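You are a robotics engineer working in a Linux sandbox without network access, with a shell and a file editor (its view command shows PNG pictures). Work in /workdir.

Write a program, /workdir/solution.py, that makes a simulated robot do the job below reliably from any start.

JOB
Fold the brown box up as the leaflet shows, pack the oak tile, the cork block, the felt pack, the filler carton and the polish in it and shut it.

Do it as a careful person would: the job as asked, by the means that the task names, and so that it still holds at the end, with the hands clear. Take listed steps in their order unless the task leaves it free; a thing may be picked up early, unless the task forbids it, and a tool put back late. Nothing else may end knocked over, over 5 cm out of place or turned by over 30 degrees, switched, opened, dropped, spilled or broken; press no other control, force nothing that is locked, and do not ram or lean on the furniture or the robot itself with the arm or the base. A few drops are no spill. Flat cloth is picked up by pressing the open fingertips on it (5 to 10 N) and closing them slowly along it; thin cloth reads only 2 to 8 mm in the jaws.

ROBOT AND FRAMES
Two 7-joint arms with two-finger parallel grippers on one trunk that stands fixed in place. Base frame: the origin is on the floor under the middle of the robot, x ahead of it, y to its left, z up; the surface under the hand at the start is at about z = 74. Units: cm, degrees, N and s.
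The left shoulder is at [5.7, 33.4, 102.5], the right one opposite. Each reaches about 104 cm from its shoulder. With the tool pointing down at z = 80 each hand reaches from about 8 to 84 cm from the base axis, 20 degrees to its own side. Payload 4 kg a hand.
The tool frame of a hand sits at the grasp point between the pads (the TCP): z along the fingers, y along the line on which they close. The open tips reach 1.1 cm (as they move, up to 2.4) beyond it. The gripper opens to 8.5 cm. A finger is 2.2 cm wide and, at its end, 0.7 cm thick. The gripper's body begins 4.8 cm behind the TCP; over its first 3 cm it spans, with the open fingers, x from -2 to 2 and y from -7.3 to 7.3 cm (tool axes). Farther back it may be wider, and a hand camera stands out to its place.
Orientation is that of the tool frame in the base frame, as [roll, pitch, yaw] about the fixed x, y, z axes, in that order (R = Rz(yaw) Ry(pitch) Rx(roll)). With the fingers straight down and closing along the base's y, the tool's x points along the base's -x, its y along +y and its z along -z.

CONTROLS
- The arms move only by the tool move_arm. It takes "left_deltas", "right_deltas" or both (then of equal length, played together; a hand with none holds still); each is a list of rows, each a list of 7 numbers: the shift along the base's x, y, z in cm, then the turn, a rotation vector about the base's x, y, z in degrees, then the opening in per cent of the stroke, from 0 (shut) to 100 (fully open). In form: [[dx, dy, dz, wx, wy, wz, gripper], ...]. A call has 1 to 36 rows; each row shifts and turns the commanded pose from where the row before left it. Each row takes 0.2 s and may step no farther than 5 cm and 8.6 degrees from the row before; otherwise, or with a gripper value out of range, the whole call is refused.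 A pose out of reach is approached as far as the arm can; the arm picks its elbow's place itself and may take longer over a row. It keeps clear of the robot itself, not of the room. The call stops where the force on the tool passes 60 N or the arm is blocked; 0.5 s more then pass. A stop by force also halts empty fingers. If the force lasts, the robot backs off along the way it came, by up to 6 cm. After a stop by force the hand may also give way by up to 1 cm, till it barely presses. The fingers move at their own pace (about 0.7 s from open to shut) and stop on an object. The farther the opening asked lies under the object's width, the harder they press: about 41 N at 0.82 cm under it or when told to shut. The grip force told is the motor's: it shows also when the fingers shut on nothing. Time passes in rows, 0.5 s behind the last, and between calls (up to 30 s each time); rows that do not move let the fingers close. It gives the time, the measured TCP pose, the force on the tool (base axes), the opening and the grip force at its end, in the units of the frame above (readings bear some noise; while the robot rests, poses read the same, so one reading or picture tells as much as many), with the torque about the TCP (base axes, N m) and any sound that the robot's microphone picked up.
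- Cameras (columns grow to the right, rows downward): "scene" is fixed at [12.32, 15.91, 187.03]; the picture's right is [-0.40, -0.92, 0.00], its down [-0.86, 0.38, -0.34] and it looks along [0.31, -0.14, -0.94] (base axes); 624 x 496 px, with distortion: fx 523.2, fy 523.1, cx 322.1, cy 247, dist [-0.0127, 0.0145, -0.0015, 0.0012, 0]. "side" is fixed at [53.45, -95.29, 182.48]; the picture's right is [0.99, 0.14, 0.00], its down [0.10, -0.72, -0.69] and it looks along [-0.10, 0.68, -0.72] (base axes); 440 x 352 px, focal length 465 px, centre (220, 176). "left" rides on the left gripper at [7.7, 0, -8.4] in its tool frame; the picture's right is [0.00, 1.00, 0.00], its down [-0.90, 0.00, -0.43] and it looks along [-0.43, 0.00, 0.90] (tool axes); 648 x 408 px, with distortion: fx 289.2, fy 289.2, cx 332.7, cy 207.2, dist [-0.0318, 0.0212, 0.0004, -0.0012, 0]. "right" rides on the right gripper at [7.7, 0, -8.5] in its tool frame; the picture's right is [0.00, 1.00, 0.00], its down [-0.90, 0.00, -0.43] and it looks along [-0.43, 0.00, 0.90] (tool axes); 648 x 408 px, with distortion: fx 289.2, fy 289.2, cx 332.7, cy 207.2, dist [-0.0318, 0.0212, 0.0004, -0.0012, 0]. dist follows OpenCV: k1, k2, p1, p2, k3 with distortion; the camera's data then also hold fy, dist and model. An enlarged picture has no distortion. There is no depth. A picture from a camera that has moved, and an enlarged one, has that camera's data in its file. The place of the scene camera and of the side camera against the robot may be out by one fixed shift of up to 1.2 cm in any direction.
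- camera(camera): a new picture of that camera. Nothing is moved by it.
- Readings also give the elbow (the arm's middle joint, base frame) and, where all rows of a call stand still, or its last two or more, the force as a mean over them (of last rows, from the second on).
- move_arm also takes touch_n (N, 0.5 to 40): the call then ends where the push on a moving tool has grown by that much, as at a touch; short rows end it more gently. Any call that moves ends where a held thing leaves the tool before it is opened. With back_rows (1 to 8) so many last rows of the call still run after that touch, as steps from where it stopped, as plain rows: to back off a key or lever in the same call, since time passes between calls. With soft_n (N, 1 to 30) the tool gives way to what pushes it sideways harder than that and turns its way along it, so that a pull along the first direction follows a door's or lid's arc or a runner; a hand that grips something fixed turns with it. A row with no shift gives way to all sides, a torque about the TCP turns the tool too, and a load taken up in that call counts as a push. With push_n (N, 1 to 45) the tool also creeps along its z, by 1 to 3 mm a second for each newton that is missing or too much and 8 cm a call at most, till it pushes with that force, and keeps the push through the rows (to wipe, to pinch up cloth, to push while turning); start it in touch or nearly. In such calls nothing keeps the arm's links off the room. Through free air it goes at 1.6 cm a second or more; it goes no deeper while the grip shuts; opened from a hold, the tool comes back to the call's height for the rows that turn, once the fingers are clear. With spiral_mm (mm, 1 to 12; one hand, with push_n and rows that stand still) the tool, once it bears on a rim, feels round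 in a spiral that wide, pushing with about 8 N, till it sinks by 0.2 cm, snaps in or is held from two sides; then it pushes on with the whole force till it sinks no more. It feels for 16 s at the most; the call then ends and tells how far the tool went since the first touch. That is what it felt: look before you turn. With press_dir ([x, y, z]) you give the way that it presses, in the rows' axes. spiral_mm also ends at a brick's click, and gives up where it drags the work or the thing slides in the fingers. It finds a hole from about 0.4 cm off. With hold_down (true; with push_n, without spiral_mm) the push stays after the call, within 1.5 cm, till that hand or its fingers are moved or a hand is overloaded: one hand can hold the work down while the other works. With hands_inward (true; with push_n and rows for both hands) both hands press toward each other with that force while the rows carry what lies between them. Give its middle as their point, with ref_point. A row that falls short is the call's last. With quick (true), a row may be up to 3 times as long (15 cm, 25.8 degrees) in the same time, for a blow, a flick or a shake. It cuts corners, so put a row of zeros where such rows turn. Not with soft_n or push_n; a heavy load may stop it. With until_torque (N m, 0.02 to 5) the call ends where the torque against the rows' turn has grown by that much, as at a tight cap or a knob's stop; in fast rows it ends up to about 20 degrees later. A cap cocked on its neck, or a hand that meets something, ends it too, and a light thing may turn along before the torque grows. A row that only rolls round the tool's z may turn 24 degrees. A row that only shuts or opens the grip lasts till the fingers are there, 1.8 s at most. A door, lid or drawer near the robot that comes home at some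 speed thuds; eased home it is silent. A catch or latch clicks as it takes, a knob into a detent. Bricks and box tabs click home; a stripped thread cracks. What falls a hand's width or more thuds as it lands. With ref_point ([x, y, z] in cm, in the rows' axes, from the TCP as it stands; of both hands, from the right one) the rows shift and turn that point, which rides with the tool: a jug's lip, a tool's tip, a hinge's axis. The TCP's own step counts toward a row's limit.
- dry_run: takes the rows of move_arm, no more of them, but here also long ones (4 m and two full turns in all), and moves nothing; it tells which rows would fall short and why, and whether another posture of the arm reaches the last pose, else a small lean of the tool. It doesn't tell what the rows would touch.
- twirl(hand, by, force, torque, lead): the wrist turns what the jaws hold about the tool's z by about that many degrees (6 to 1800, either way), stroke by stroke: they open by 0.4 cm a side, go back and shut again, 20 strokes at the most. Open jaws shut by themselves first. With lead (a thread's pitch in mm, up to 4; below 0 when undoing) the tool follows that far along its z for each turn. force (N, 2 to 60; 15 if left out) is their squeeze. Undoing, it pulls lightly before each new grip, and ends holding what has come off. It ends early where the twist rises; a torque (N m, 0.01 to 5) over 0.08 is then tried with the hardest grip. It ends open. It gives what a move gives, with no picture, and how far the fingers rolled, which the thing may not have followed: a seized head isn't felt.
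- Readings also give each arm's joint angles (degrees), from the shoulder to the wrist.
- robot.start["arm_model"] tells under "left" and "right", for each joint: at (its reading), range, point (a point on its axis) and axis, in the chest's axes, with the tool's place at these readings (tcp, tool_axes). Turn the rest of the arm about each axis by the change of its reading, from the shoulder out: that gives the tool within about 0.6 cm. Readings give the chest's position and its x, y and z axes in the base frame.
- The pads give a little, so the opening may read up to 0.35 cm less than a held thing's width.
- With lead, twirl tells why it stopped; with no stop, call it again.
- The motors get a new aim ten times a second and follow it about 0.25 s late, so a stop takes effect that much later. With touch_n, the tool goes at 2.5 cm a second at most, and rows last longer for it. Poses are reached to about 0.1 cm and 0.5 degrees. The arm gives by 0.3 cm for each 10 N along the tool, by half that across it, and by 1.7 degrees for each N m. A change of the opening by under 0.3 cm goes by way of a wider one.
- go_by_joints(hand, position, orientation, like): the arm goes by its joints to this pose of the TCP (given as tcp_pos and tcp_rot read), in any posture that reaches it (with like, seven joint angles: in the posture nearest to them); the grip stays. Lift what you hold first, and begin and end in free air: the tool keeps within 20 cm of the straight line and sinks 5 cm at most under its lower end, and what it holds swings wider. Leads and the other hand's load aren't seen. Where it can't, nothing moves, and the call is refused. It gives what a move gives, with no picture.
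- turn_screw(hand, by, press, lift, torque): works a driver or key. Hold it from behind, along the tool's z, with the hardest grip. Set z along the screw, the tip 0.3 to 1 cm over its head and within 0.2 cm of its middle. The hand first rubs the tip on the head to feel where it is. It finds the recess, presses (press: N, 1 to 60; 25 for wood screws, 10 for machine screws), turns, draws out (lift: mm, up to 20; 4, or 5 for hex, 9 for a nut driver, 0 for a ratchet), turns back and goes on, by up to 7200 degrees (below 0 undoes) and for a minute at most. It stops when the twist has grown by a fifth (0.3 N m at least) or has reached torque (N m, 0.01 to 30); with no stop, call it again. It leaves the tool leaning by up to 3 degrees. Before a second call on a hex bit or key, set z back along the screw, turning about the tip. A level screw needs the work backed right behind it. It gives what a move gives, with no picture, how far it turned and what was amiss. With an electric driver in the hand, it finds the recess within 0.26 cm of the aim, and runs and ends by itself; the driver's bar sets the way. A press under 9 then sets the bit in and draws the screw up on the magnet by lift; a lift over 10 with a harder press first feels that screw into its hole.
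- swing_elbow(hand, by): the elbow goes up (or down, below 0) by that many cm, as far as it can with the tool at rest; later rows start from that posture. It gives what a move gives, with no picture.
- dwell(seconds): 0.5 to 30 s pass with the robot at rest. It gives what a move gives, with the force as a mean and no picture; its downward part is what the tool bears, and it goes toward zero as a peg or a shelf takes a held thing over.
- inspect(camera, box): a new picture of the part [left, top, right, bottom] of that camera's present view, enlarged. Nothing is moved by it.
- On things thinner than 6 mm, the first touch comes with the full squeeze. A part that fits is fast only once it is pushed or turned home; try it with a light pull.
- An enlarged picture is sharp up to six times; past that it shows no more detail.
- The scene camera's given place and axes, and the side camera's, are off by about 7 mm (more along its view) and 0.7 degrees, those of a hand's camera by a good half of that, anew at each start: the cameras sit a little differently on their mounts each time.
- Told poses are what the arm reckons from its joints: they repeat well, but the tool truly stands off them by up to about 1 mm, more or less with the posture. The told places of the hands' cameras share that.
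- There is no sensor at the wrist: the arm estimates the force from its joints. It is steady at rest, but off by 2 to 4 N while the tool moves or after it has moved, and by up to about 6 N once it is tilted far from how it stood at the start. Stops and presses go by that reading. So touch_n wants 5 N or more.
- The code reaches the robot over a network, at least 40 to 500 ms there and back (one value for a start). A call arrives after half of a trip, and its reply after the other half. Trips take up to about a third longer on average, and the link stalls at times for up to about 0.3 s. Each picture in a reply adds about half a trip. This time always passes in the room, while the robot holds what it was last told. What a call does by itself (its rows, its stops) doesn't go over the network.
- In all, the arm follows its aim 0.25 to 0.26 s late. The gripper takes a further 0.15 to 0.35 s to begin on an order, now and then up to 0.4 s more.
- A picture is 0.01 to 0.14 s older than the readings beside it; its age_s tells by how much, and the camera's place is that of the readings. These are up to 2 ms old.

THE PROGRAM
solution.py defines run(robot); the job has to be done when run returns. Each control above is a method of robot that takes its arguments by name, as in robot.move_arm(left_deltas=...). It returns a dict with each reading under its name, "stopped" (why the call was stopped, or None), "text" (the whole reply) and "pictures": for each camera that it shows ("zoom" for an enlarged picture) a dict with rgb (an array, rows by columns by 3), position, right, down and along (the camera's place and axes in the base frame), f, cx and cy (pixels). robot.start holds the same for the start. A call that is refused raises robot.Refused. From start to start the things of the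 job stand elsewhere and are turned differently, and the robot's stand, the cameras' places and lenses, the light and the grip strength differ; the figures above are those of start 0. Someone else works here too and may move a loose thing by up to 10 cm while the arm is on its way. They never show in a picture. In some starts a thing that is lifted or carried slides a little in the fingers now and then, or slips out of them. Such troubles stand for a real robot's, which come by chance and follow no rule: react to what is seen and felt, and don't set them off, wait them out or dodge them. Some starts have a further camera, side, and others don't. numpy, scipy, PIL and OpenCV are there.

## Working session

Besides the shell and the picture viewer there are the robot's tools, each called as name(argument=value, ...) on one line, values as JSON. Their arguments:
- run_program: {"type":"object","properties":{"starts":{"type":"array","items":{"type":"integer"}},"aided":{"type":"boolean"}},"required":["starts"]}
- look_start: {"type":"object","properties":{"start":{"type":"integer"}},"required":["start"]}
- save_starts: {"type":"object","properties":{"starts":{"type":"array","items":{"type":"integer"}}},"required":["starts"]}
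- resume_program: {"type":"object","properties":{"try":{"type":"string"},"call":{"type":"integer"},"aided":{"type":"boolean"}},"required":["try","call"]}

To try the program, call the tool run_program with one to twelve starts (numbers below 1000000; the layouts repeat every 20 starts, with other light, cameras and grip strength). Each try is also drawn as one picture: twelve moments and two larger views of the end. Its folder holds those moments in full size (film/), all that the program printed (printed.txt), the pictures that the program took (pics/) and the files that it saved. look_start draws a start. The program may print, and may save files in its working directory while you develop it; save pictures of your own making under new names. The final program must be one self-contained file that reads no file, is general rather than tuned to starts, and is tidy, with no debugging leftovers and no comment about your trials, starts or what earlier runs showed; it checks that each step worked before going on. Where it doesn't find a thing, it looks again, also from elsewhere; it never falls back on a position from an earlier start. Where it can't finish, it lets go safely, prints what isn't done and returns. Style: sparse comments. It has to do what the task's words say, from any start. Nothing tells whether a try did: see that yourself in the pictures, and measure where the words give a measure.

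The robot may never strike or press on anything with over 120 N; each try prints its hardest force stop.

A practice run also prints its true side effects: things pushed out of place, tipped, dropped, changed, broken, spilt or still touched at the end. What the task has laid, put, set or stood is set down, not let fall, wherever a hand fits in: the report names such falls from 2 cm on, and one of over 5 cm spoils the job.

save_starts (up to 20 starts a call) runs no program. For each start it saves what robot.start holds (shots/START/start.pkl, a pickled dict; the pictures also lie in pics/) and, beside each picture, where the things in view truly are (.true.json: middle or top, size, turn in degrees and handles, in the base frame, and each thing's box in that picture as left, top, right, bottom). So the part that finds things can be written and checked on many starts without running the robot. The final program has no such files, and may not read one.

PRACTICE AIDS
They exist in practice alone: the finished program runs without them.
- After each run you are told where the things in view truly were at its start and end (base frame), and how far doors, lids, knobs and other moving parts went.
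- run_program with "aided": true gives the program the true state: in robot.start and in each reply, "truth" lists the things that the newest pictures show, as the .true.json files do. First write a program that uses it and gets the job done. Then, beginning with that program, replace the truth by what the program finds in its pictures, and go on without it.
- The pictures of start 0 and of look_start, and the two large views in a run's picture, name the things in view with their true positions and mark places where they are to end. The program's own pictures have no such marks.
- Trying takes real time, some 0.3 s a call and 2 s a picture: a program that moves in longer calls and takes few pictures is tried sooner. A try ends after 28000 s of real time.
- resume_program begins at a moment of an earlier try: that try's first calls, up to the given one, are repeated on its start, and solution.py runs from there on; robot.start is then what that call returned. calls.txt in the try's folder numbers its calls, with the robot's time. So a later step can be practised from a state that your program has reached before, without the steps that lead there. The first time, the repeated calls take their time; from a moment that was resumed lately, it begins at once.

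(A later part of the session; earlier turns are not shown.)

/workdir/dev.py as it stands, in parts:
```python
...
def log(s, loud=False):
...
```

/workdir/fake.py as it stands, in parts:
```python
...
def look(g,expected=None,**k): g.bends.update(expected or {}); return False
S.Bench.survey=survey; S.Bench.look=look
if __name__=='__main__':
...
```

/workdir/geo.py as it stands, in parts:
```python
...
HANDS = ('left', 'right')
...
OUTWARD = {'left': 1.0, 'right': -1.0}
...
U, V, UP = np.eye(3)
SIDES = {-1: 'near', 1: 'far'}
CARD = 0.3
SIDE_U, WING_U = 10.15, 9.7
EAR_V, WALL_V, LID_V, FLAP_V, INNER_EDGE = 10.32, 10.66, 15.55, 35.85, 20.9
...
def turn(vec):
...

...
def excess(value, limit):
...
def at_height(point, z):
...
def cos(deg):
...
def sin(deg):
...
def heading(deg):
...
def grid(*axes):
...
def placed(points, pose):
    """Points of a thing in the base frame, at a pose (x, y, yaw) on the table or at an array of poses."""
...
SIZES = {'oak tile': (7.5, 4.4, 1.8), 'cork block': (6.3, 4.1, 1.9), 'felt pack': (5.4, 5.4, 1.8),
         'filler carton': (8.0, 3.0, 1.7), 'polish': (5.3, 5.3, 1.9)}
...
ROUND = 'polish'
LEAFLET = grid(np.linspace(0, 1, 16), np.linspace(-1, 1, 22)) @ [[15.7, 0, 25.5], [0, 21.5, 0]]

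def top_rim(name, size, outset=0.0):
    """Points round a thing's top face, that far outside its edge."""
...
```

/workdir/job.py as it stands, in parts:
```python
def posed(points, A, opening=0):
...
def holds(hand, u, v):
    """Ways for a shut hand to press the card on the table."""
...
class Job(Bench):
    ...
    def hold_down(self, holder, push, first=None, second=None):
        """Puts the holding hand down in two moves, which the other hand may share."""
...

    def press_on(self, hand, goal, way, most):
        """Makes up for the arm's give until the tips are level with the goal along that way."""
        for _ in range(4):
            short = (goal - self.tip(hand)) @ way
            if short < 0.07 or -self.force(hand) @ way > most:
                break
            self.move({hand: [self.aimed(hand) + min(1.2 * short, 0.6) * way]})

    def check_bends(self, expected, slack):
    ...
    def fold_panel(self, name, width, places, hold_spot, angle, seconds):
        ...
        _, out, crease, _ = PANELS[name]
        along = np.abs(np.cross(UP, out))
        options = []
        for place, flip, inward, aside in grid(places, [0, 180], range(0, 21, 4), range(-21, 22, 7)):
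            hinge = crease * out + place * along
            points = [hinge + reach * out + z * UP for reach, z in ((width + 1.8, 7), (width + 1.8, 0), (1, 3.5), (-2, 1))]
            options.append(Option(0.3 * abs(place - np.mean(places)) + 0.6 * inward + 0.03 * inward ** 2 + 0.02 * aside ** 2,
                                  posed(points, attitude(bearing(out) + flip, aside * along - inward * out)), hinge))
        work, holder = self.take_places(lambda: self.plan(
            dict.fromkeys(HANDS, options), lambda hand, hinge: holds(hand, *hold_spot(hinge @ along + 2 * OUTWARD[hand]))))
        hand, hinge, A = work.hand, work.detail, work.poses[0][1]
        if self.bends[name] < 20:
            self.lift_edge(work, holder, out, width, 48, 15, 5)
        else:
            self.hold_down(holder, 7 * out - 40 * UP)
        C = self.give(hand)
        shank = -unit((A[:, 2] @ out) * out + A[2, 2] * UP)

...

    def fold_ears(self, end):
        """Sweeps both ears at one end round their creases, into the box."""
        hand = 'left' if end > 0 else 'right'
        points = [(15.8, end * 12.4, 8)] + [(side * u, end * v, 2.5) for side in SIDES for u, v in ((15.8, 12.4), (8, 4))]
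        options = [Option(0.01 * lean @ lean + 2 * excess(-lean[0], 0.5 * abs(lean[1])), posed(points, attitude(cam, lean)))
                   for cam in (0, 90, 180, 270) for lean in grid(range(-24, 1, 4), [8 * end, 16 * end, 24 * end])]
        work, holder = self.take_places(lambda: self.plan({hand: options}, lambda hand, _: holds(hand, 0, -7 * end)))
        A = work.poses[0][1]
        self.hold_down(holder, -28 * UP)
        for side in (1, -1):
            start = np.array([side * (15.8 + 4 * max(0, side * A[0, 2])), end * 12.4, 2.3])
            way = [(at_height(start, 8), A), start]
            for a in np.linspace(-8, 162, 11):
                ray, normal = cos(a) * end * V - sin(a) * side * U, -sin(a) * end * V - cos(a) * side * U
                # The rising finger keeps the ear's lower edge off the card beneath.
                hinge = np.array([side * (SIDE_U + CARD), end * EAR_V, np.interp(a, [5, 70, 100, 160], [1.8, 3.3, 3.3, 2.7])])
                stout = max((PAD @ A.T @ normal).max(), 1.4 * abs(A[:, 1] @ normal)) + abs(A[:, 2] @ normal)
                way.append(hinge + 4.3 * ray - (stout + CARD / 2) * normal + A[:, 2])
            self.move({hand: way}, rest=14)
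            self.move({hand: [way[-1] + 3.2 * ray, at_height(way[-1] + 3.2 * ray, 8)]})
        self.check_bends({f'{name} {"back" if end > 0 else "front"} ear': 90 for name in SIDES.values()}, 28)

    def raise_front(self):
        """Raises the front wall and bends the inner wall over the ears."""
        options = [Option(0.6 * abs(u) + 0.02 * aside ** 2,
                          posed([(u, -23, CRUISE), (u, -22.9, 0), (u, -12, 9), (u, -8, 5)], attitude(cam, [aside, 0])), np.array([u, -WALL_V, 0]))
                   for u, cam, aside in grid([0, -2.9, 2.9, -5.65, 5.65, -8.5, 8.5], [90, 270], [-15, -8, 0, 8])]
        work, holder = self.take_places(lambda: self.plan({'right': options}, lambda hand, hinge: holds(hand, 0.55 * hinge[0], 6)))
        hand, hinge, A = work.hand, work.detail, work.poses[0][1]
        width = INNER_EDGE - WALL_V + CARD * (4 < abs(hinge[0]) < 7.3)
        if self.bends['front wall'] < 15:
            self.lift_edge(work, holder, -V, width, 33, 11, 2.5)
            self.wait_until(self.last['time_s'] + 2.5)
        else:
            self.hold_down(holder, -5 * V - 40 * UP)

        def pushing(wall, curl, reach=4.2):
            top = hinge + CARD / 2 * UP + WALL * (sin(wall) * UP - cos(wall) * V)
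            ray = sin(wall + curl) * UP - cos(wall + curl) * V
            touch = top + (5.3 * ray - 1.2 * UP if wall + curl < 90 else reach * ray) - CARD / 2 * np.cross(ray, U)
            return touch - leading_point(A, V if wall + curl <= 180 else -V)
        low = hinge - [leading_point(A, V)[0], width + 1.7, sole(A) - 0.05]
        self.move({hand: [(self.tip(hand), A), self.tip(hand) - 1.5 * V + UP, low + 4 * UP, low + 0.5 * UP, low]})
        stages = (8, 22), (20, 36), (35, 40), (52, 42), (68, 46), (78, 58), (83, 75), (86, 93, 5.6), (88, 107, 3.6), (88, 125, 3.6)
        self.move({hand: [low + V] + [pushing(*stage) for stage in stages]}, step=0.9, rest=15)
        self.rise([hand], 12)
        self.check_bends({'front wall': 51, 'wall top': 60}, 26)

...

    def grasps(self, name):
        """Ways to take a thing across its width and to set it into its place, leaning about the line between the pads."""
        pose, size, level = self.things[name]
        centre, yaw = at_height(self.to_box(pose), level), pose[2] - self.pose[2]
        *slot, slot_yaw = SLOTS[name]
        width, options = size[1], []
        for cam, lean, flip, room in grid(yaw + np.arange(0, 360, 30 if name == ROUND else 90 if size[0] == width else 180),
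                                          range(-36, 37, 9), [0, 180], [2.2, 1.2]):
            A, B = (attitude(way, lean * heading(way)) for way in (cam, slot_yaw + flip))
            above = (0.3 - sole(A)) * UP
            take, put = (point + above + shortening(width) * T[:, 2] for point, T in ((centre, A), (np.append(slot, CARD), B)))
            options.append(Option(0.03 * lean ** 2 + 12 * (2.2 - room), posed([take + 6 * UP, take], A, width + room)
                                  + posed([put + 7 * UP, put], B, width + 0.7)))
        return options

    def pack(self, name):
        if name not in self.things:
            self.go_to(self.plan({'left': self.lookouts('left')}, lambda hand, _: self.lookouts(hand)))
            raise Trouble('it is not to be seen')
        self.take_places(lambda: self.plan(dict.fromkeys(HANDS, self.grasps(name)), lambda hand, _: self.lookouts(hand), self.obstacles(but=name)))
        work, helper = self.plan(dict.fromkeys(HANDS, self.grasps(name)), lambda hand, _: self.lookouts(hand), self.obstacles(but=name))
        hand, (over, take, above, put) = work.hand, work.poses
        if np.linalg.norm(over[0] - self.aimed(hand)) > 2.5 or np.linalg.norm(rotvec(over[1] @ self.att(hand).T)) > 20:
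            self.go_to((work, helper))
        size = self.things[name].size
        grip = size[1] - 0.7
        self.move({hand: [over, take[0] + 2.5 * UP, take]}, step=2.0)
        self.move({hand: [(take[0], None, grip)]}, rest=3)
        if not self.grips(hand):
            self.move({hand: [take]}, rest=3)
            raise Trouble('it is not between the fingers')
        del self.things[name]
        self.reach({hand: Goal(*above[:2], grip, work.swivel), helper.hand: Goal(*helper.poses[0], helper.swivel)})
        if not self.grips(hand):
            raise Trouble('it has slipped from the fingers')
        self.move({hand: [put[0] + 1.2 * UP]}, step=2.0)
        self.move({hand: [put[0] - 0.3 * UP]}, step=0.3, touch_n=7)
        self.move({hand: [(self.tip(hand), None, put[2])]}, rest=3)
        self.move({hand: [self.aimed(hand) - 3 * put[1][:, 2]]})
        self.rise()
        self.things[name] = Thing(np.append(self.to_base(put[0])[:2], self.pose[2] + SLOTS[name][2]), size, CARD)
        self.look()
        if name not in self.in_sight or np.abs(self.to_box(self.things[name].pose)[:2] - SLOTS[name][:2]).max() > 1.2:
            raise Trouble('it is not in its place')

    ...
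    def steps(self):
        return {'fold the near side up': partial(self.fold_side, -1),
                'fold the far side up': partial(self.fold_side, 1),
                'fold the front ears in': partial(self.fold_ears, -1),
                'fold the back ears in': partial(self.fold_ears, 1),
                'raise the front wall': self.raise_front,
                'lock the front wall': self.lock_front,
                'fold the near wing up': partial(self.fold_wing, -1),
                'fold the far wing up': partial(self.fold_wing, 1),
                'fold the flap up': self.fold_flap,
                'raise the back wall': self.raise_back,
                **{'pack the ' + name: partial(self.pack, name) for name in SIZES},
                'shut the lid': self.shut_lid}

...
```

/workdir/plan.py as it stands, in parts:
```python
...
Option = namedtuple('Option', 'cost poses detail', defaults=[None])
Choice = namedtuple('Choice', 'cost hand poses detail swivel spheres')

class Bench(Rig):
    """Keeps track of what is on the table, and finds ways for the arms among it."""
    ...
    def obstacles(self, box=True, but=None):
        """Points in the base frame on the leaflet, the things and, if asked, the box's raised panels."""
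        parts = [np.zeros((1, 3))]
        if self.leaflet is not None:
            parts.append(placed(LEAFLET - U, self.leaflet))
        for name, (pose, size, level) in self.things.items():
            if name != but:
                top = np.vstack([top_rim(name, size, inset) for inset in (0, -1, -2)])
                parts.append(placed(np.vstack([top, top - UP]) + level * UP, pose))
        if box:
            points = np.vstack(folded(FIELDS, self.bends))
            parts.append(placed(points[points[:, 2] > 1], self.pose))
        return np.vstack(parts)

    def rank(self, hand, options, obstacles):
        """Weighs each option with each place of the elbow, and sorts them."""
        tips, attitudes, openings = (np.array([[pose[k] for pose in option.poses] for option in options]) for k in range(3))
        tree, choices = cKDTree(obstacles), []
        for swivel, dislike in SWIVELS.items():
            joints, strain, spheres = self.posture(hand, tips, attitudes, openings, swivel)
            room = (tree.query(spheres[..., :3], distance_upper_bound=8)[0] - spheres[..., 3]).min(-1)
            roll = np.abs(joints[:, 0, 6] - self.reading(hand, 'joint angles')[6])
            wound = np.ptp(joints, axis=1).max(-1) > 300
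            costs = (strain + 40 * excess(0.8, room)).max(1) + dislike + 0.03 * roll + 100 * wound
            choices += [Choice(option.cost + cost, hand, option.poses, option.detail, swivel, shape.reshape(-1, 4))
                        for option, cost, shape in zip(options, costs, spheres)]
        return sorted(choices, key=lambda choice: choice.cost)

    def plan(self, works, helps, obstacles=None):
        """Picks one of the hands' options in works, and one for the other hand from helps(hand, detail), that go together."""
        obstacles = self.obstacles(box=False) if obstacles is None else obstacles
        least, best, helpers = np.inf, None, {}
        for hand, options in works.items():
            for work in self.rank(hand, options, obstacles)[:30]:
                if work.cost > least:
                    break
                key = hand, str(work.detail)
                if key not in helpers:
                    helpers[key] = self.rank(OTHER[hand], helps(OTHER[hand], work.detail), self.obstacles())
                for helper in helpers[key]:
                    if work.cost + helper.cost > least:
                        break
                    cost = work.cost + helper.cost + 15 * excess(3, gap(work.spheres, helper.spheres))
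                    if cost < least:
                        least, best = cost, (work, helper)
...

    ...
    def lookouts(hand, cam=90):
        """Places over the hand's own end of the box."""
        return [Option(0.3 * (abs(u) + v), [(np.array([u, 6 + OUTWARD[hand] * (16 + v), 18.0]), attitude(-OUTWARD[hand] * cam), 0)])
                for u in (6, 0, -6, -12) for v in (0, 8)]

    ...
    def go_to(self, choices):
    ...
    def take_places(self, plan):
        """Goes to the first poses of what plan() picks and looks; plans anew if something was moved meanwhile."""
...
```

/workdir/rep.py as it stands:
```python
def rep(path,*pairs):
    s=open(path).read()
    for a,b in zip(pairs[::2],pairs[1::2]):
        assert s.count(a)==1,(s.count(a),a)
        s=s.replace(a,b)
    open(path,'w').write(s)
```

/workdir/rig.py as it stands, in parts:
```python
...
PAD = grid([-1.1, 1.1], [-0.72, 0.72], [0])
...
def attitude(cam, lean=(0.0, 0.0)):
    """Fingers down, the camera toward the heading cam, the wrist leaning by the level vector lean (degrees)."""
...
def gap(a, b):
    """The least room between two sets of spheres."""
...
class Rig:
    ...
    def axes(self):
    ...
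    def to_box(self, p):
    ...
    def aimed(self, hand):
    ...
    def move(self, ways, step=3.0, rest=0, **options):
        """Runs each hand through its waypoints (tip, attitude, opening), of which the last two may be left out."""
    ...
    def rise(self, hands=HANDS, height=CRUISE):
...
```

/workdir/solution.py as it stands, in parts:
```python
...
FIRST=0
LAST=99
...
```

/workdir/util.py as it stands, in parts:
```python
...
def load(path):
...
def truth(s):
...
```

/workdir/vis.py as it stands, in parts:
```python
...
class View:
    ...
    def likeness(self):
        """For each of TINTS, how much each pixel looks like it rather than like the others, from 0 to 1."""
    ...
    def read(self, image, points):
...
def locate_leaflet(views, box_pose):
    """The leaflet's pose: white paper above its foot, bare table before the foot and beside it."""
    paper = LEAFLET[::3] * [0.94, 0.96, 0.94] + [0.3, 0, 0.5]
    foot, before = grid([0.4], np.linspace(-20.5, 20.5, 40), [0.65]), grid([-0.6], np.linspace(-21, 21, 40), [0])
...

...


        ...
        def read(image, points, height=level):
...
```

```bash
cd /workdir && python3 - <<'E'
from rep import rep
rep('plan.py',"cost = work.cost + helper.cost + 15 * excess(3, gap(work.spheres, helper.spheres))","room = gap(work.spheres, helper.spheres)\n                    cost = work.cost + helper.cost + 15 * excess(3, room) + excess(7, room)",
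"for v in (0, 8)]","for v in (0, 8, 16)]")
rep('job.py',"    def grasps(self, name):","    def grasps(self, hand, name):",
"options.append(Option(0.03 * lean ** 2 + 12 * (2.2 - room), posed","options.append(Option(0.03 * lean ** 2 + 12 * (2.2 - room) + excess(0, OUTWARD[hand] * centre[1]), posed",
"""        self.take_places(lambda: self.plan(dict.fromkeys(HANDS, self.grasps(name)), lambda hand, _: self.lookouts(hand), self.obstacles(but=name)))
        work, helper = self.plan(dict.fromkeys(HANDS, self.grasps(name)), lambda hand, _: self.lookouts(hand), self.obstacles(but=name))
""","""
        def plan():
            return self.plan({hand: self.grasps(hand, name) for hand in HANDS}, lambda hand, _: self.lookouts(hand), self.obstacles(but=name))
        self.take_places(plan)
        work, helper = plan()
""")
E
cat > fks.py <<'E'
import re,sys
lim=int(sys.argv[1]) if len(sys.argv)>1 else 25
for s in range(20):
    step=''
    for l in open(f'my/fk/{s}.txt'):
        l=l.rstrip()
        if l.startswith('=='): step=l.split()[1]
        elif l.startswith(' plan'):
            c=[int(x) for x in re.findall(r' c(\d+)',l)]
            if step=='16': c[1]-=46
            if max(c)>lim or float(l.split('gap')[1])<2: print(s,step,l[6:])
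        elif l.split()[0] in ('SHORT','LEAF','LIMIT','BIGJOINT','TROUBLE','FAILED') or (l.startswith('CLOSE') and float(l.split()[1])<-.5): print(s,step,l[:130])
E
python3 mk.py 99 && (python3 fake.py $(seq 0 9) >/dev/null & python3 fake.py $(seq 10 19) > /dev/null; wait) ; python3 fks.py
```

```text
0 16 BIGJOINT 75
2 3 r c39 [15.8,-12.4,8]A(0;-0,-8) sw32 + l c1 [0,7,9]A(180;-0,8) sw32 gap3.6
2 3 LIMIT {'r4'}
2 3 SHORT #28 right row 10 1.1 [-20.5  34.1 -26.3 130.7  22.8  17.4 -36.3]
2 3 TROUBLE #28 a place is out of reach
2 3 r c39 [15.8,-12.4,8]A(0;-0,-8) sw32 + l c1 [0,7,9]A(180;-0,8) sw32 gap3.6
2 3 LIMIT {'r4'}
2 3 SHORT #40 right row 10 1.1 [-20.5  34.1 -26.4 130.7  22.8  17.4 -36.3]
2 3 TROUBLE #40 a place is out of reach
2 3 r c39 [15.8,-12.4,8]A(0;-0,-8) sw32 + l c1 [0,7,9]A(180;-0,8) sw32 gap3.6
2 3 LIMIT {'r4'}
2 3 SHORT #52 right row 10 1.1 [-20.5  34.1 -26.4 130.7  22.8  17.4 -36.4]
2 3 TROUBLE #52 a place is out of reach
2 3 r c39 [15.8,-12.4,8]A(0;-0,-8) sw32 + l c1 [0,7,9]A(180;-0,8) sw32 gap3.6
2 3 LIMIT {'r4'}
2 3 SHORT #64 right row 10 1.1 [-20.5  34.1 -26.4 130.7  22.9  17.4 -36.4]
2 3 TROUBLE #64 a place is out of reach
2 3 FAILED fold the front ears in
4 4 l c29 [15.8,12.4,8]A(-90;-16,24) sw12 + r c3 [0,-7,9]A(0;-8,-8) sw32 gap3.6
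4 4 LEAF 0.4
4 8 l c26 [15.6,27,7]A(0;-16,-0) sw32 + r c21 [-4.5,25,9]A(180;-24,-24) sw32 gap3.8
5 0 BIGJOINT 86
5 3 r c101 [15.8,-12.4,8]A(180;-0,-8) sw32 + l c2 [0,7,9]A(180;-0,8) sw32 gap3.6
5 3 LIMIT {'r4'}
5 3 SHORT #30 right row 17 1.3 [  3.6  29.6 -20.7 142.5  42.8   5.8  97.2]
5 3 TROUBLE #30 a place is out of reach
5 3 r c96 [15.8,-12.4,8]A(180;-0,-8) sw32 + l c1 [0,7,9]A(180;-0,8) sw32 gap3.6
5 3 LIMIT {'r4'}
5 3 SHORT #42 right row 17 1.3 [  3.7  29.6 -20.5 142.5  42.1   5.8  98. ]
5 3 TROUBLE #42 a place is out of reach
5 3 r c96 [15.8,-12.4,8]A(180;-0,-8) sw32 + l c1 [0,7,9]A(180;-0,8) sw32 gap3.6
5 3 LIMIT {'r4'}
5 3 SHORT #54 right row 17 1.3 [  3.7  29.6 -20.6 142.5  42.3   5.8  97.7]
5 3 TROUBLE #54 a place is out of reach
5 3 r c96 [15.8,-12.4,8]A(180;-0,-8) sw32 + l c1 [0,7,9]A(180;-0,8) sw32 gap3.6
5 3 LIMIT {'r4'}
5 3 SHORT #66 right row 17 1.3 [  3.8  29.6 -20.4 142.5  41.6   5.7  98.4]
5 3 TROUBLE #66 a place is out of reach
5 3 FAILED fold the front ears in
10 4 l c39 [15.8,12.4,8]A(-0;-20,24) sw52 + r c1 [0,-7,9]A(0;-0,-8) sw32 gap4.7
10 8 l c34 [15.6,22.5,7]A(-0;-20,14) sw32 + r c10 [-4.5,20.5,9]A(180;-24,-8) sw32 gap3.1
11 3 r c35 [15.8,-12.4,8]A(0;-0,-24) sw52 + l c2 [0,7,9]A(180;-0,8) sw32 gap6.8
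13 4 l c62 [15.8,12.4,8]A(-0;-24,24) sw52 + r c1 [0,-7,9]A(0;-0,-8) sw32 gap4.3
13 8 r c31 [15.6,22.5,7]A(-0;-8,-14) sw32 + l c6 [-4.5,24.5,9]A(180;-8,-0) sw32 gap4.2
13 12 l c45 [-23.3,39.4,6.6]A(-66;11,-25) sw32 + r c2 [0,-18,18]A(90;-0,-0) sw32 gap8.9
13 12 l c41 [-23.3,39.4,6.6]A(-66;11,-25) sw32 + r c3 [0,-18,18]A(90;-0,-0) sw32 gap8.9
13 14 r c91 [30.7,-20.3,6.6]A(-73;-5,17) sw32 + l c3 [-6,22,18]A(-90;-0,-0) sw32 gap7.6
13 14 r c91 [30.7,-20.3,6.6]A(-73;-5,17) sw32 + l c3 [-6,22,18]A(-90;-0,-0) sw32 gap7.6
13 14 LIMIT {'r4'}
13 14 SHORT #147 right row 3 2.5 [ -7.3  81.3 -19.4   2.   37.7  98.7 -85.2]
13 14 TROUBLE #147 a place is out of reach
13 14 LIMIT {'r4'}
13 14 SHORT #153 right row 2 2.9 [ -6.   81.6 -18.4   2.   37.1 101.7 -84. ]
13 14 LIMIT {'r4'}
13 14 SHORT #154 right row 1 2.2 [ -5.6  81.4 -17.5   2.   36.7 104.3 -82.3]
13 14 TROUBLE #154 a place is out of reach
13 14 LIMIT {'r4'}
13 14 SHORT #163 right row 2 4.7 [ -4.   83.  -15.2   2.   35.1 108.4 -80.1]
13 14 LIMIT {'r4'}
13 14 SHORT #164 right row 1 2.8 [ -3.6  82.5 -13.7   2.   34.5 112.1 -77.8]
13 14 TROUBLE #164 a place is out of reach
13 14 LIMIT {'r4'}
13 14 SHORT #171 right row 1 3.1 [ -2.3  88.8 -12.4   2.   33.1 110.2 -78.6]
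13 14 LIMIT {'r6', 'r4'}
13 14 SHORT #172 right row 3 3.3 [ -1.9  84.3  -8.    2.   30.7 117.  -73.6]
13 14 TROUBLE #172 a place is out of reach
13 14 LIMIT {'r6', 'r4'}
13 14 LIMIT {'r6', 'r4'}
13 14 SHORT #179 right row 2 5.9 [ -0.7  91.9  -2.8   2.   25.8 117.  -73.2]
13 14 FAILED pack the filler carton
14 10 l c32 [-5.1,35.9,7]A(180;-6,-0) sw32 + r c17 [-2.5,0,9]A(0;8,-24) sw32 gap3.3
14 10 LIMIT {'l6'}
14 10 LIMIT {'l6'}
15 11 l c65 [13.8,47.4,6.8]A(151;-31,17) sw32 + r c2 [0,-10,18]A(90;-0,-0) sw32 gap10.3
15 11 l c63 [13.8,47.4,6.8]A(151;-31,17) sw32 + r c0 [0,-10,18]A(90;-0,-0) sw32 gap10.3
16 2 r c55 [16.8,-3.5,7]A(180;-0,-14) sw32 + l c4 [-5,-1.5,9]A(180;-16,-0) sw32 gap3.2
16 2 LEAF -0.1
16 2 LEAF -0.4
16 2 LEAF 0.0
16 2 LEAF -0.1
18 16 BIGJOINT 74
19 0 BIGJOINT 121
19 3 r c38 [15.8,-12.4,8]A(180;-0,-8) sw32 + l c2 [0,7,9]A(0;-0,8) sw32 gap3.6
19 3 LIMIT {'r4'}
19 3 SHORT #30 right row 10 0.4 [  3.1  36.6 -32.5 127.6  39.7  19.5 105.1]
19 3 TROUBLE #30 a place is out of reach
19 3 r c37 [15.8,-12.4,8]A(180;-0,-8) sw32 + l c1 [0,7,9]A(0;-0,8) sw32 gap3.6
19 3 LIMIT {'r4'}
19 3 SHORT #42 right row 10 0.4 [  1.9  37.2 -34.2 127.6  42.4  20.3 102.5]
19 3 TROUBLE #42 a place is out of reach
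19 3 r c37 [15.8,-12.4,8]A(180;-0,-8) sw32 + l c1 [0,7,9]A(0;-0,8) sw32 gap3.6
19 3 LIMIT {'r4'}
19 3 SHORT #54 right row 10 0.3 [  0.8  37.7 -35.9 127.5  44.8  21.1 100.1]
19 3 TROUBLE #54 a place is out of reach
19 3 r c37 [15.8,-12.4,8]A(180;-0,-8) sw32 + l c1 [0,7,9]A(0;-0,8) sw32 gap3.6
19 3 LIMIT {'r4'}
19 3 SHORT #66 right row 10 0.3 [ -0.2  38.2 -37.4 127.5  46.9  21.8  98.1]
19 3 TROUBLE #66 a place is out of reach
19 3 FAILED fold the front ears in
```

```bash
cd /workdir && cat > my/t7.py <<'E'
import sys; sys.path.insert(0,'.')
exec(open('geo.py').read())
from util import truth,pickle
np.set_printoptions(precision=1,suppress=True,linewidth=170)
L=pickle.load(open('my/leaf.pkl','rb'))
for s in range(20):
    T=truth(s); b=T['brown box']; f=lambda p:((np.array(p)-b['centre'])@turn(b['yaw']*UP))[...,:2]
    print(s,b['centre'][:2],b['yaw'],f(placed([[0,-21.5,0],[0,21.5,0]],L[s])).ravel(),*[f(T[n]['centre']).round() for n in SIZES])
E
python3 my/t7.py
```

```text
0 [49.1, 3.0] -19.0 [ 23.5 -20.5  18.7  22.2] [ 7. 51.] [-19.  35.] [  7. -42.] [  1. -29.] [ -9. -32.]
1 [55.3, -22.0] -7.0 [ 25.2 -16.9  23.5  26.1] [11. 59.] [-3. 52.] [  5. -31.] [ 14. -33.] [ -7. -28.]
2 [47.2, -24.2] -13.0 [ 23.4 -19.1  22.4  23.9] [-15.  48.] [-9. 58.] [  4. -32.] [ 15. -27.] [ -9. -35.]
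3 [47.6, -5.7] -17.0 [ 24.6 -17.8  20.8  25. ] [13. 51.] [-19.  43.] [  0. -40.] [ 17. -32.] [ -5. -29.]
4 [55.8, -6.0] -26.0 [ 28.  -20.2  13.7  20.3] [-22.  16.] [-21.  38.] [ 10. -43.] [ 18. -38.] [  4. -35.]
5 [40.1, -16.7] -19.0 [ 29.4 -17.   20.8  25.1] [17. 46.] [-15.  53.] [ 14. -30.] [ 24. -30.] [ -3. -29.]
6 [56.0, 3.6] -7.0 [ 19.8 -23.3  18.7  19.6] [ 9. 49.] [-12.  48.] [-11. -29.] [ 10. -36.] [ -8. -40.]
7 [42.2, 1.1] 11.0 [ 16.2 -25.3  27.7  16.1] [10. 57.] [ 3. 48.] [-13. -34.] [  2. -35.] [-20. -21.]
8 [48.7, -6.7] -21.0 [ 26.7 -16.6  15.3  24.9] [-22.  36.] [-6. 52.] [ 11. -29.] [ 21. -23.] [ 23. -36.]
9 [50.8, -6.3] -15.0 [ 24.8 -10.9  20.7  31.9] [-15.  49.] [-9. 61.] [ 25. -29.] [ 18. -19.] [ -1. -30.]
10 [62.4, -5.6] -16.0 [ 25.7 -14.3  17.9  27.9] [-4. 46.] [-18.  45.] [  9. -30.] [ 19. -23.] [ -1. -29.]
11 [47.3, -21.2] -8.0 [ 21.8 -13.9  24.4  29. ] [-4. 52.] [-13.  42.] [ -2. -26.] [  6. -38.] [-11. -30.]
12 [58.3, -2.5] 11.0 [ 16.2 -21.8  28.9  19.3] [ 3. 50.] [25. 51.] [  1. -30.] [-10. -33.] [-19. -25.]
13 [56.8, -22.0] -23.0 [25.9 -8.9 15.5 32.8] [-1. 57.] [-23.  39.] [  8. -29.] [ 31. -20.] [ -4. -25.]
14 [48.5, -9.9] 16.0 [ 12.9 -22.8  31.5  15.9] [21. 37.] [34. 49.] [-18. -24.] [ -7. -35.] [-21. -13.]
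15 [60.5, 4.5] -15.0 [ 27.1 -24.4  24.3  18.5] [14. 47.] [-13.  45.] [  1. -28.] [ 26. -35.] [  3. -43.]
16 [53.4, -2.4] -5.0 [ 16.1 -22.6  17.   20.4] [16. 43.] [-10.  46.] [ 12. -33.] [ -5. -30.] [  2. -42.]
17 [51.1, -6.7] 9.0 [ 11.8 -31.5  23.   10. ] [ 5. 48.] [17. 42.] [ -3. -35.] [-18. -45.] [-21. -21.]
18 [50.8, -4.1] -24.0 [ 31.3 -16.3  18.   24.6] [-3. 50.] [-22.  32.] [ 11. -25.] [ 27. -41.] [  2. -28.]
19 [44.4, -8.1] -8.0 [ 26.7 -19.8  24.9  23.1] [ 3. 51.] [-9. 52.] [ 13. -30.] [  4. -35.] [ -5. -28.]
```

View /workdir/shots/16/pics/000_scene.png

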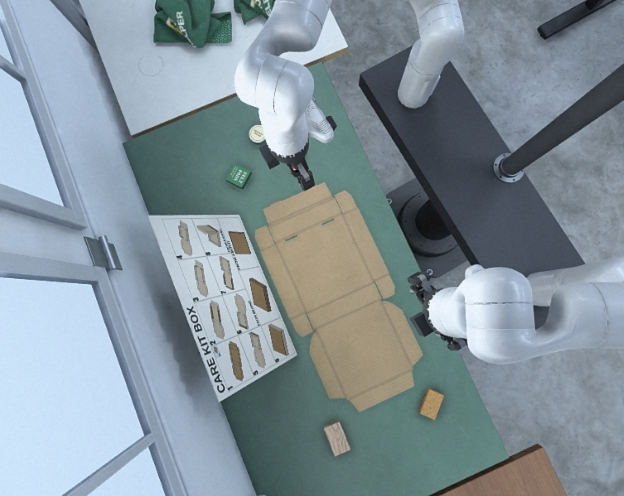

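```bash
cd /workdir && python3 - <<'E'
from rep import rep
rep('geo.py',"LEAFLET = grid(np.linspace(0, 1, 16), np.linspace(-1, 1, 22))","LEAFLET = grid(np.linspace(0, 1, 14) ** 1.5, np.linspace(-1, 1, 44))")
rep('vis.py',"LEAFLET[::3]","LEAFLET[::5]")
rep('plan.py',"'cost hand poses detail swivel spheres'","'cost hand poses detail swivel spheres room'",
"LEAFLET - U,","LEAFLET - 0.5 * U,",
"""swivel, shape.reshape(-1, 4))
                        for option, cost, shape in zip(options, costs, spheres)]""","""swivel, shape.reshape(-1, 4), least)
                        for option, cost, shape, least in zip(options, costs, spheres, room.min(1))]""")
s=open('job.py').read()
a=s.index('    def fold_ears'); b=s.index('    def raise_front')
s=s[:a]+'''    def fold_ear(self, side, end):
        """Sweeps an ear round its crease, into the box."""
        def sweep(A):
            start = np.array([side * (15.8 + 4 * max(0, side * A[0, 2])), end * 12.4, 2.3])
            way = [at_height(start, 8), start]
            for a in np.linspace(-8, 162, 11):
                ray, normal = cos(a) * end * V - sin(a) * side * U, -sin(a) * end * V - cos(a) * side * U
                # The rising finger keeps the ear's lower edge off the card beneath.
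                hinge = np.array([side * (SIDE_U + CARD), end * EAR_V, np.interp(a, [5, 70, 100, 160], [1.8, 3.3, 3.3, 2.7])])
                stout = max((PAD @ A.T @ normal).max(), 1.4 * abs(A[:, 1] @ normal)) + abs(A[:, 2] @ normal)
                way.append(hinge + 4.3 * ray - (stout + CARD / 2) * normal + A[:, 2])
            return posed(way + [way[-1] + 3.2 * ray], A)
        hand = 'left' if end > 0 else 'right'
        options = [Option(0.01 * (inward ** 2 + aside ** 2) + 2 * excess(inward, 0.5 * aside), sweep(attitude(cam, [-side * inward, end * aside])))
                   for cam, inward, aside in grid(range(0, 360, 90), range(0, 25, 4), [8, 16, 24])]
        work, holder = self.take_places(lambda: self.plan({hand: options}, lambda hand, _: holds(hand, 0, -6 * end)))
        self.hold_down(holder, -28 * UP, {hand: work.poses[:2]})
        self.move({hand: work.poses[2:-1]}, rest=14)
        self.move({hand: work.poses[-1:]})
        self.check_bends({f'{SIDES[side]} {"back" if end > 0 else "front"} ear': 90}, 28)

'''+s[b:]
open('job.py','w').write(s)
rep('job.py',"""                'fold the front ears in': partial(self.fold_ears, -1),
                'fold the back ears in': partial(self.fold_ears, 1),
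""","""                'fold the far front ear in': partial(self.fold_ear, 1, -1),
                'fold the near front ear in': partial(self.fold_ear, -1, -1),
                'fold the far back ear in': partial(self.fold_ear, 1, 1),
                'fold the near back ear in': partial(self.fold_ear, -1, 1),
""",
"    def press_on(self",'''    def slide(self, holder, shift):
        """Draws what is under the holding hand along the table."""
        self.hold_down(holder, -10 * UP)
        self.move({holder.hand: [self.aimed(holder.hand) + shift]}, step=0.8)
        self.rise()
        self.look()

    def make_room(self, plan, out):
        """Takes the hands to an edge of the card, sliding the card away from whatever lies too close to that edge."""
        work, holder = self.take_places(plan)
        if work.room < 0.1:
            self.slide(holder, -2.5 * out)
            work, holder = self.take_places(plan)
        return work, holder

    def press_on(self''',
"""        work, holder = self.take_places(lambda: self.plan(
            dict.fromkeys(HANDS, options), lambda hand, hinge: holds(hand, *hold_spot(hinge @ along + 2 * OUTWARD[hand]))))""",
"""        work, holder = self.make_room(lambda: self.plan(
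            dict.fromkeys(HANDS, options), lambda hand, hinge: holds(hand, *hold_spot(hinge @ along + 2 * OUTWARD[hand]))), out)""",
"self.take_places(lambda: self.plan({'right': options}, lambda hand, hinge: holds(hand, 0.55 * hinge[0], 6)))","self.make_room(lambda: self.plan({'right': options}, lambda hand, hinge: holds(hand, 0.55 * hinge[0], 6)), -V)",
"""    def grasps(self, hand, name):""","""    def grasps(self, hand, name, shift=0.0):""",
"centre, yaw = at_height(self.to_box(pose), level), pose[2] - self.pose[2]","centre, yaw = at_height(self.to_box(pose), level) + shift, pose[2] - self.pose[2]",
"    def pack(self, name):",'''    def free_up(self, name):
        """Slides a thing that cannot be taken where it lies to where it can."""
        pose, size, level = self.things[name]
        obstacles = self.obstacles(but=name)
        tree, top = cKDTree(obstacles), placed(top_rim(name, size) + level * UP, pose)

        def cost(shift):
            way = [top + s * self.axes @ shift for s in (0.5, 1)]
            ground = max(view.read(view.likeness['table'] + view.likeness['card'] + view.likeness[name], way[1] - size[2] * UP).mean()
                         for view in self.views)
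            return (np.linalg.norm(shift) + 200 * excess(1, tree.query(way)[0].min()) + 300 * excess(0.8, ground)
                    + min(self.rank(hand, self.grasps(hand, name, shift), obstacles)[0].cost for hand in HANDS))
        shift = min((length * heading(way) for length, way in grid([3, 6, 11], range(0, 360, 45))), key=cost)
        spot = at_height(self.to_box(pose), level + size[2])
        options = [Option(0.01 * lean @ lean, posed([spot + 4 * UP, spot, spot + shift], attitude(cam, lean)))
                   for cam in range(0, 360, 90) for lean in grid(range(-36, 13, 12), range(-24, 25, 12))]
        choices = self.plan(dict.fromkeys(HANDS, options), lambda hand, _: self.lookouts(hand), obstacles)
        self.go_to(choices)
        if not self.look():
            self.slide(choices[0], shift)

    def pack(self, name):''',
"        self.take_places(plan)\n        work, helper = plan()\n","""        work = plan()[0]
        if work.cost > 75 or work.room < 0.1:
            self.free_up(name)
        self.take_places(plan)
        work, helper = plan()
""")
rep('fks.py',"step=='16'","step=='18'")
rep('fake.py',"S.Bench.survey=survey;","""_slide=S.Job.slide
def slide(g,holder,shift):
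    S.log(f'TROUBLE slide {shift.round()}'); _slide(g,holder,shift); p=holder.poses[1][0]; d=g.axes@shift
    if p[2]<1: g.pose=g.pose+d
    for n,t in g.things.items():
        if p[2]>1 and np.linalg.norm((g.to_box(t.pose)-p)[:2])<1: g.things[n]=t._replace(pose=t.pose+d)
S.Job.slide=slide
S.Bench.survey=survey;""")
E
python3 mk.py 99 && (python3 fake.py $(seq 0 9) >/dev/null & python3 fake.py $(seq 10 19) > /dev/null; wait) ; python3 fks.py
```

```text
0 18 BIGJOINT 75
4 5 l c65 [16.9,12.4,8]A(90;-16,24) sw32 + r c1 [0,-6,9]A(180;-0,-8) sw32 gap5.1
4 5 LEAF 0.4
5 0 BIGJOINT 86
5 4 r c74 [-17.4,-12.4,8]A(-90;24,-8) sw32 + l c5 [0,6,9]A(180;-0,16) sw32 gap3.7
10 5 l c43 [17.4,12.4,8]A(-0;-24,24) sw32 + r c1 [0,-6,9]A(-90;-0,-8) sw32 gap4.7
10 10 l c34 [15.6,22.5,7]A(-0;-20,14) sw32 + r c10 [-4.5,20.5,9]A(180;-24,-8) sw32 gap3.1
13 5 l c107 [17.4,12.4,8]A(-0;-24,24) sw32 + r c1 [0,-6,9]A(-90;-0,-8) sw32 gap4.7
13 14 l c45 [-23.3,39.4,6.6]A(-66;11,-25) sw32 + r c2 [0,-18,18]A(90;-0,-0) sw32 gap8.9
13 14 l c45 [-23.3,39.4,6.6]A(-66;11,-25) sw32 + r c2 [0,-18,18]A(90;-0,-0) sw32 gap8.9
13 14 l c41 [-23.3,39.4,6.6]A(-66;11,-25) sw32 + r c3 [0,-18,18]A(90;-0,-0) sw32 gap8.9
13 16 r c91 [30.7,-20.3,6.6]A(-73;-5,17) sw32 + l c3 [-6,22,18]A(-90;-0,-0) sw32 gap7.6
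13 16 TROUBLE slide [-6.  0.  0.]
14 12 l c32 [-5.1,35.9,7]A(180;-6,-0) sw32 + r c17 [-2.5,0,9]A(0;8,-24) sw32 gap3.3
14 12 LIMIT {'l6'}
14 12 LIMIT {'l6'}
15 13 l c65 [13.8,47.4,6.8]A(151;-31,17) sw32 + r c2 [0,-10,18]A(90;-0,-0) sw32 gap10.3
15 13 l c65 [13.8,47.4,6.8]A(151;-31,17) sw32 + r c2 [0,-10,18]A(90;-0,-0) sw32 gap10.3
15 13 l c63 [13.8,47.4,6.8]A(151;-31,17) sw32 + r c0 [0,-10,18]A(90;-0,-0) sw32 gap10.3
16 2 r c57 [16.8,-3.5,7]A(180;-0,-14) sw32 + l c4 [-5,-1.5,9]A(180;-16,-0) sw32 gap3.2
16 2 TROUBLE slide [-2. -0. -0.]
18 18 BIGJOINT 74
19 0 BIGJOINT 121
```

```bash
cd /workdir && python3 - <<'E'
from rep import rep
rep('job.py',"range(0, 25, 4), [8, 16, 24])]","range(0, 29, 4), [8, 16, 24, 32])]","way = [at_height(start, 8), start]","way = [at_height(start, 6), start]")
E
python3 mk.py 99 && python3 fake.py 4 5 13 >/dev/null; python3 fks.py | grep '^\(4\|5\|13\) [3-6] '
```

```text
4 5 l c65 [16.9,12.4,6]A(90;-16,24) sw32 + r c1 [0,-6,9]A(180;-0,-8) sw32 gap5.1
4 5 LEAF 0.4
5 4 r c78 [-17.6,-12.4,6]A(-90;28,-32) sw12 + l c1 [0,6,9]A(180;-0,8) sw32 gap5.8
5 4 LIMIT {'r4'}
13 5 l c53 [17.6,12.4,6]A(-90;-28,32) sw12 + r c1 [0,-6,9]A(-90;-0,-8) sw32 gap3.9
```

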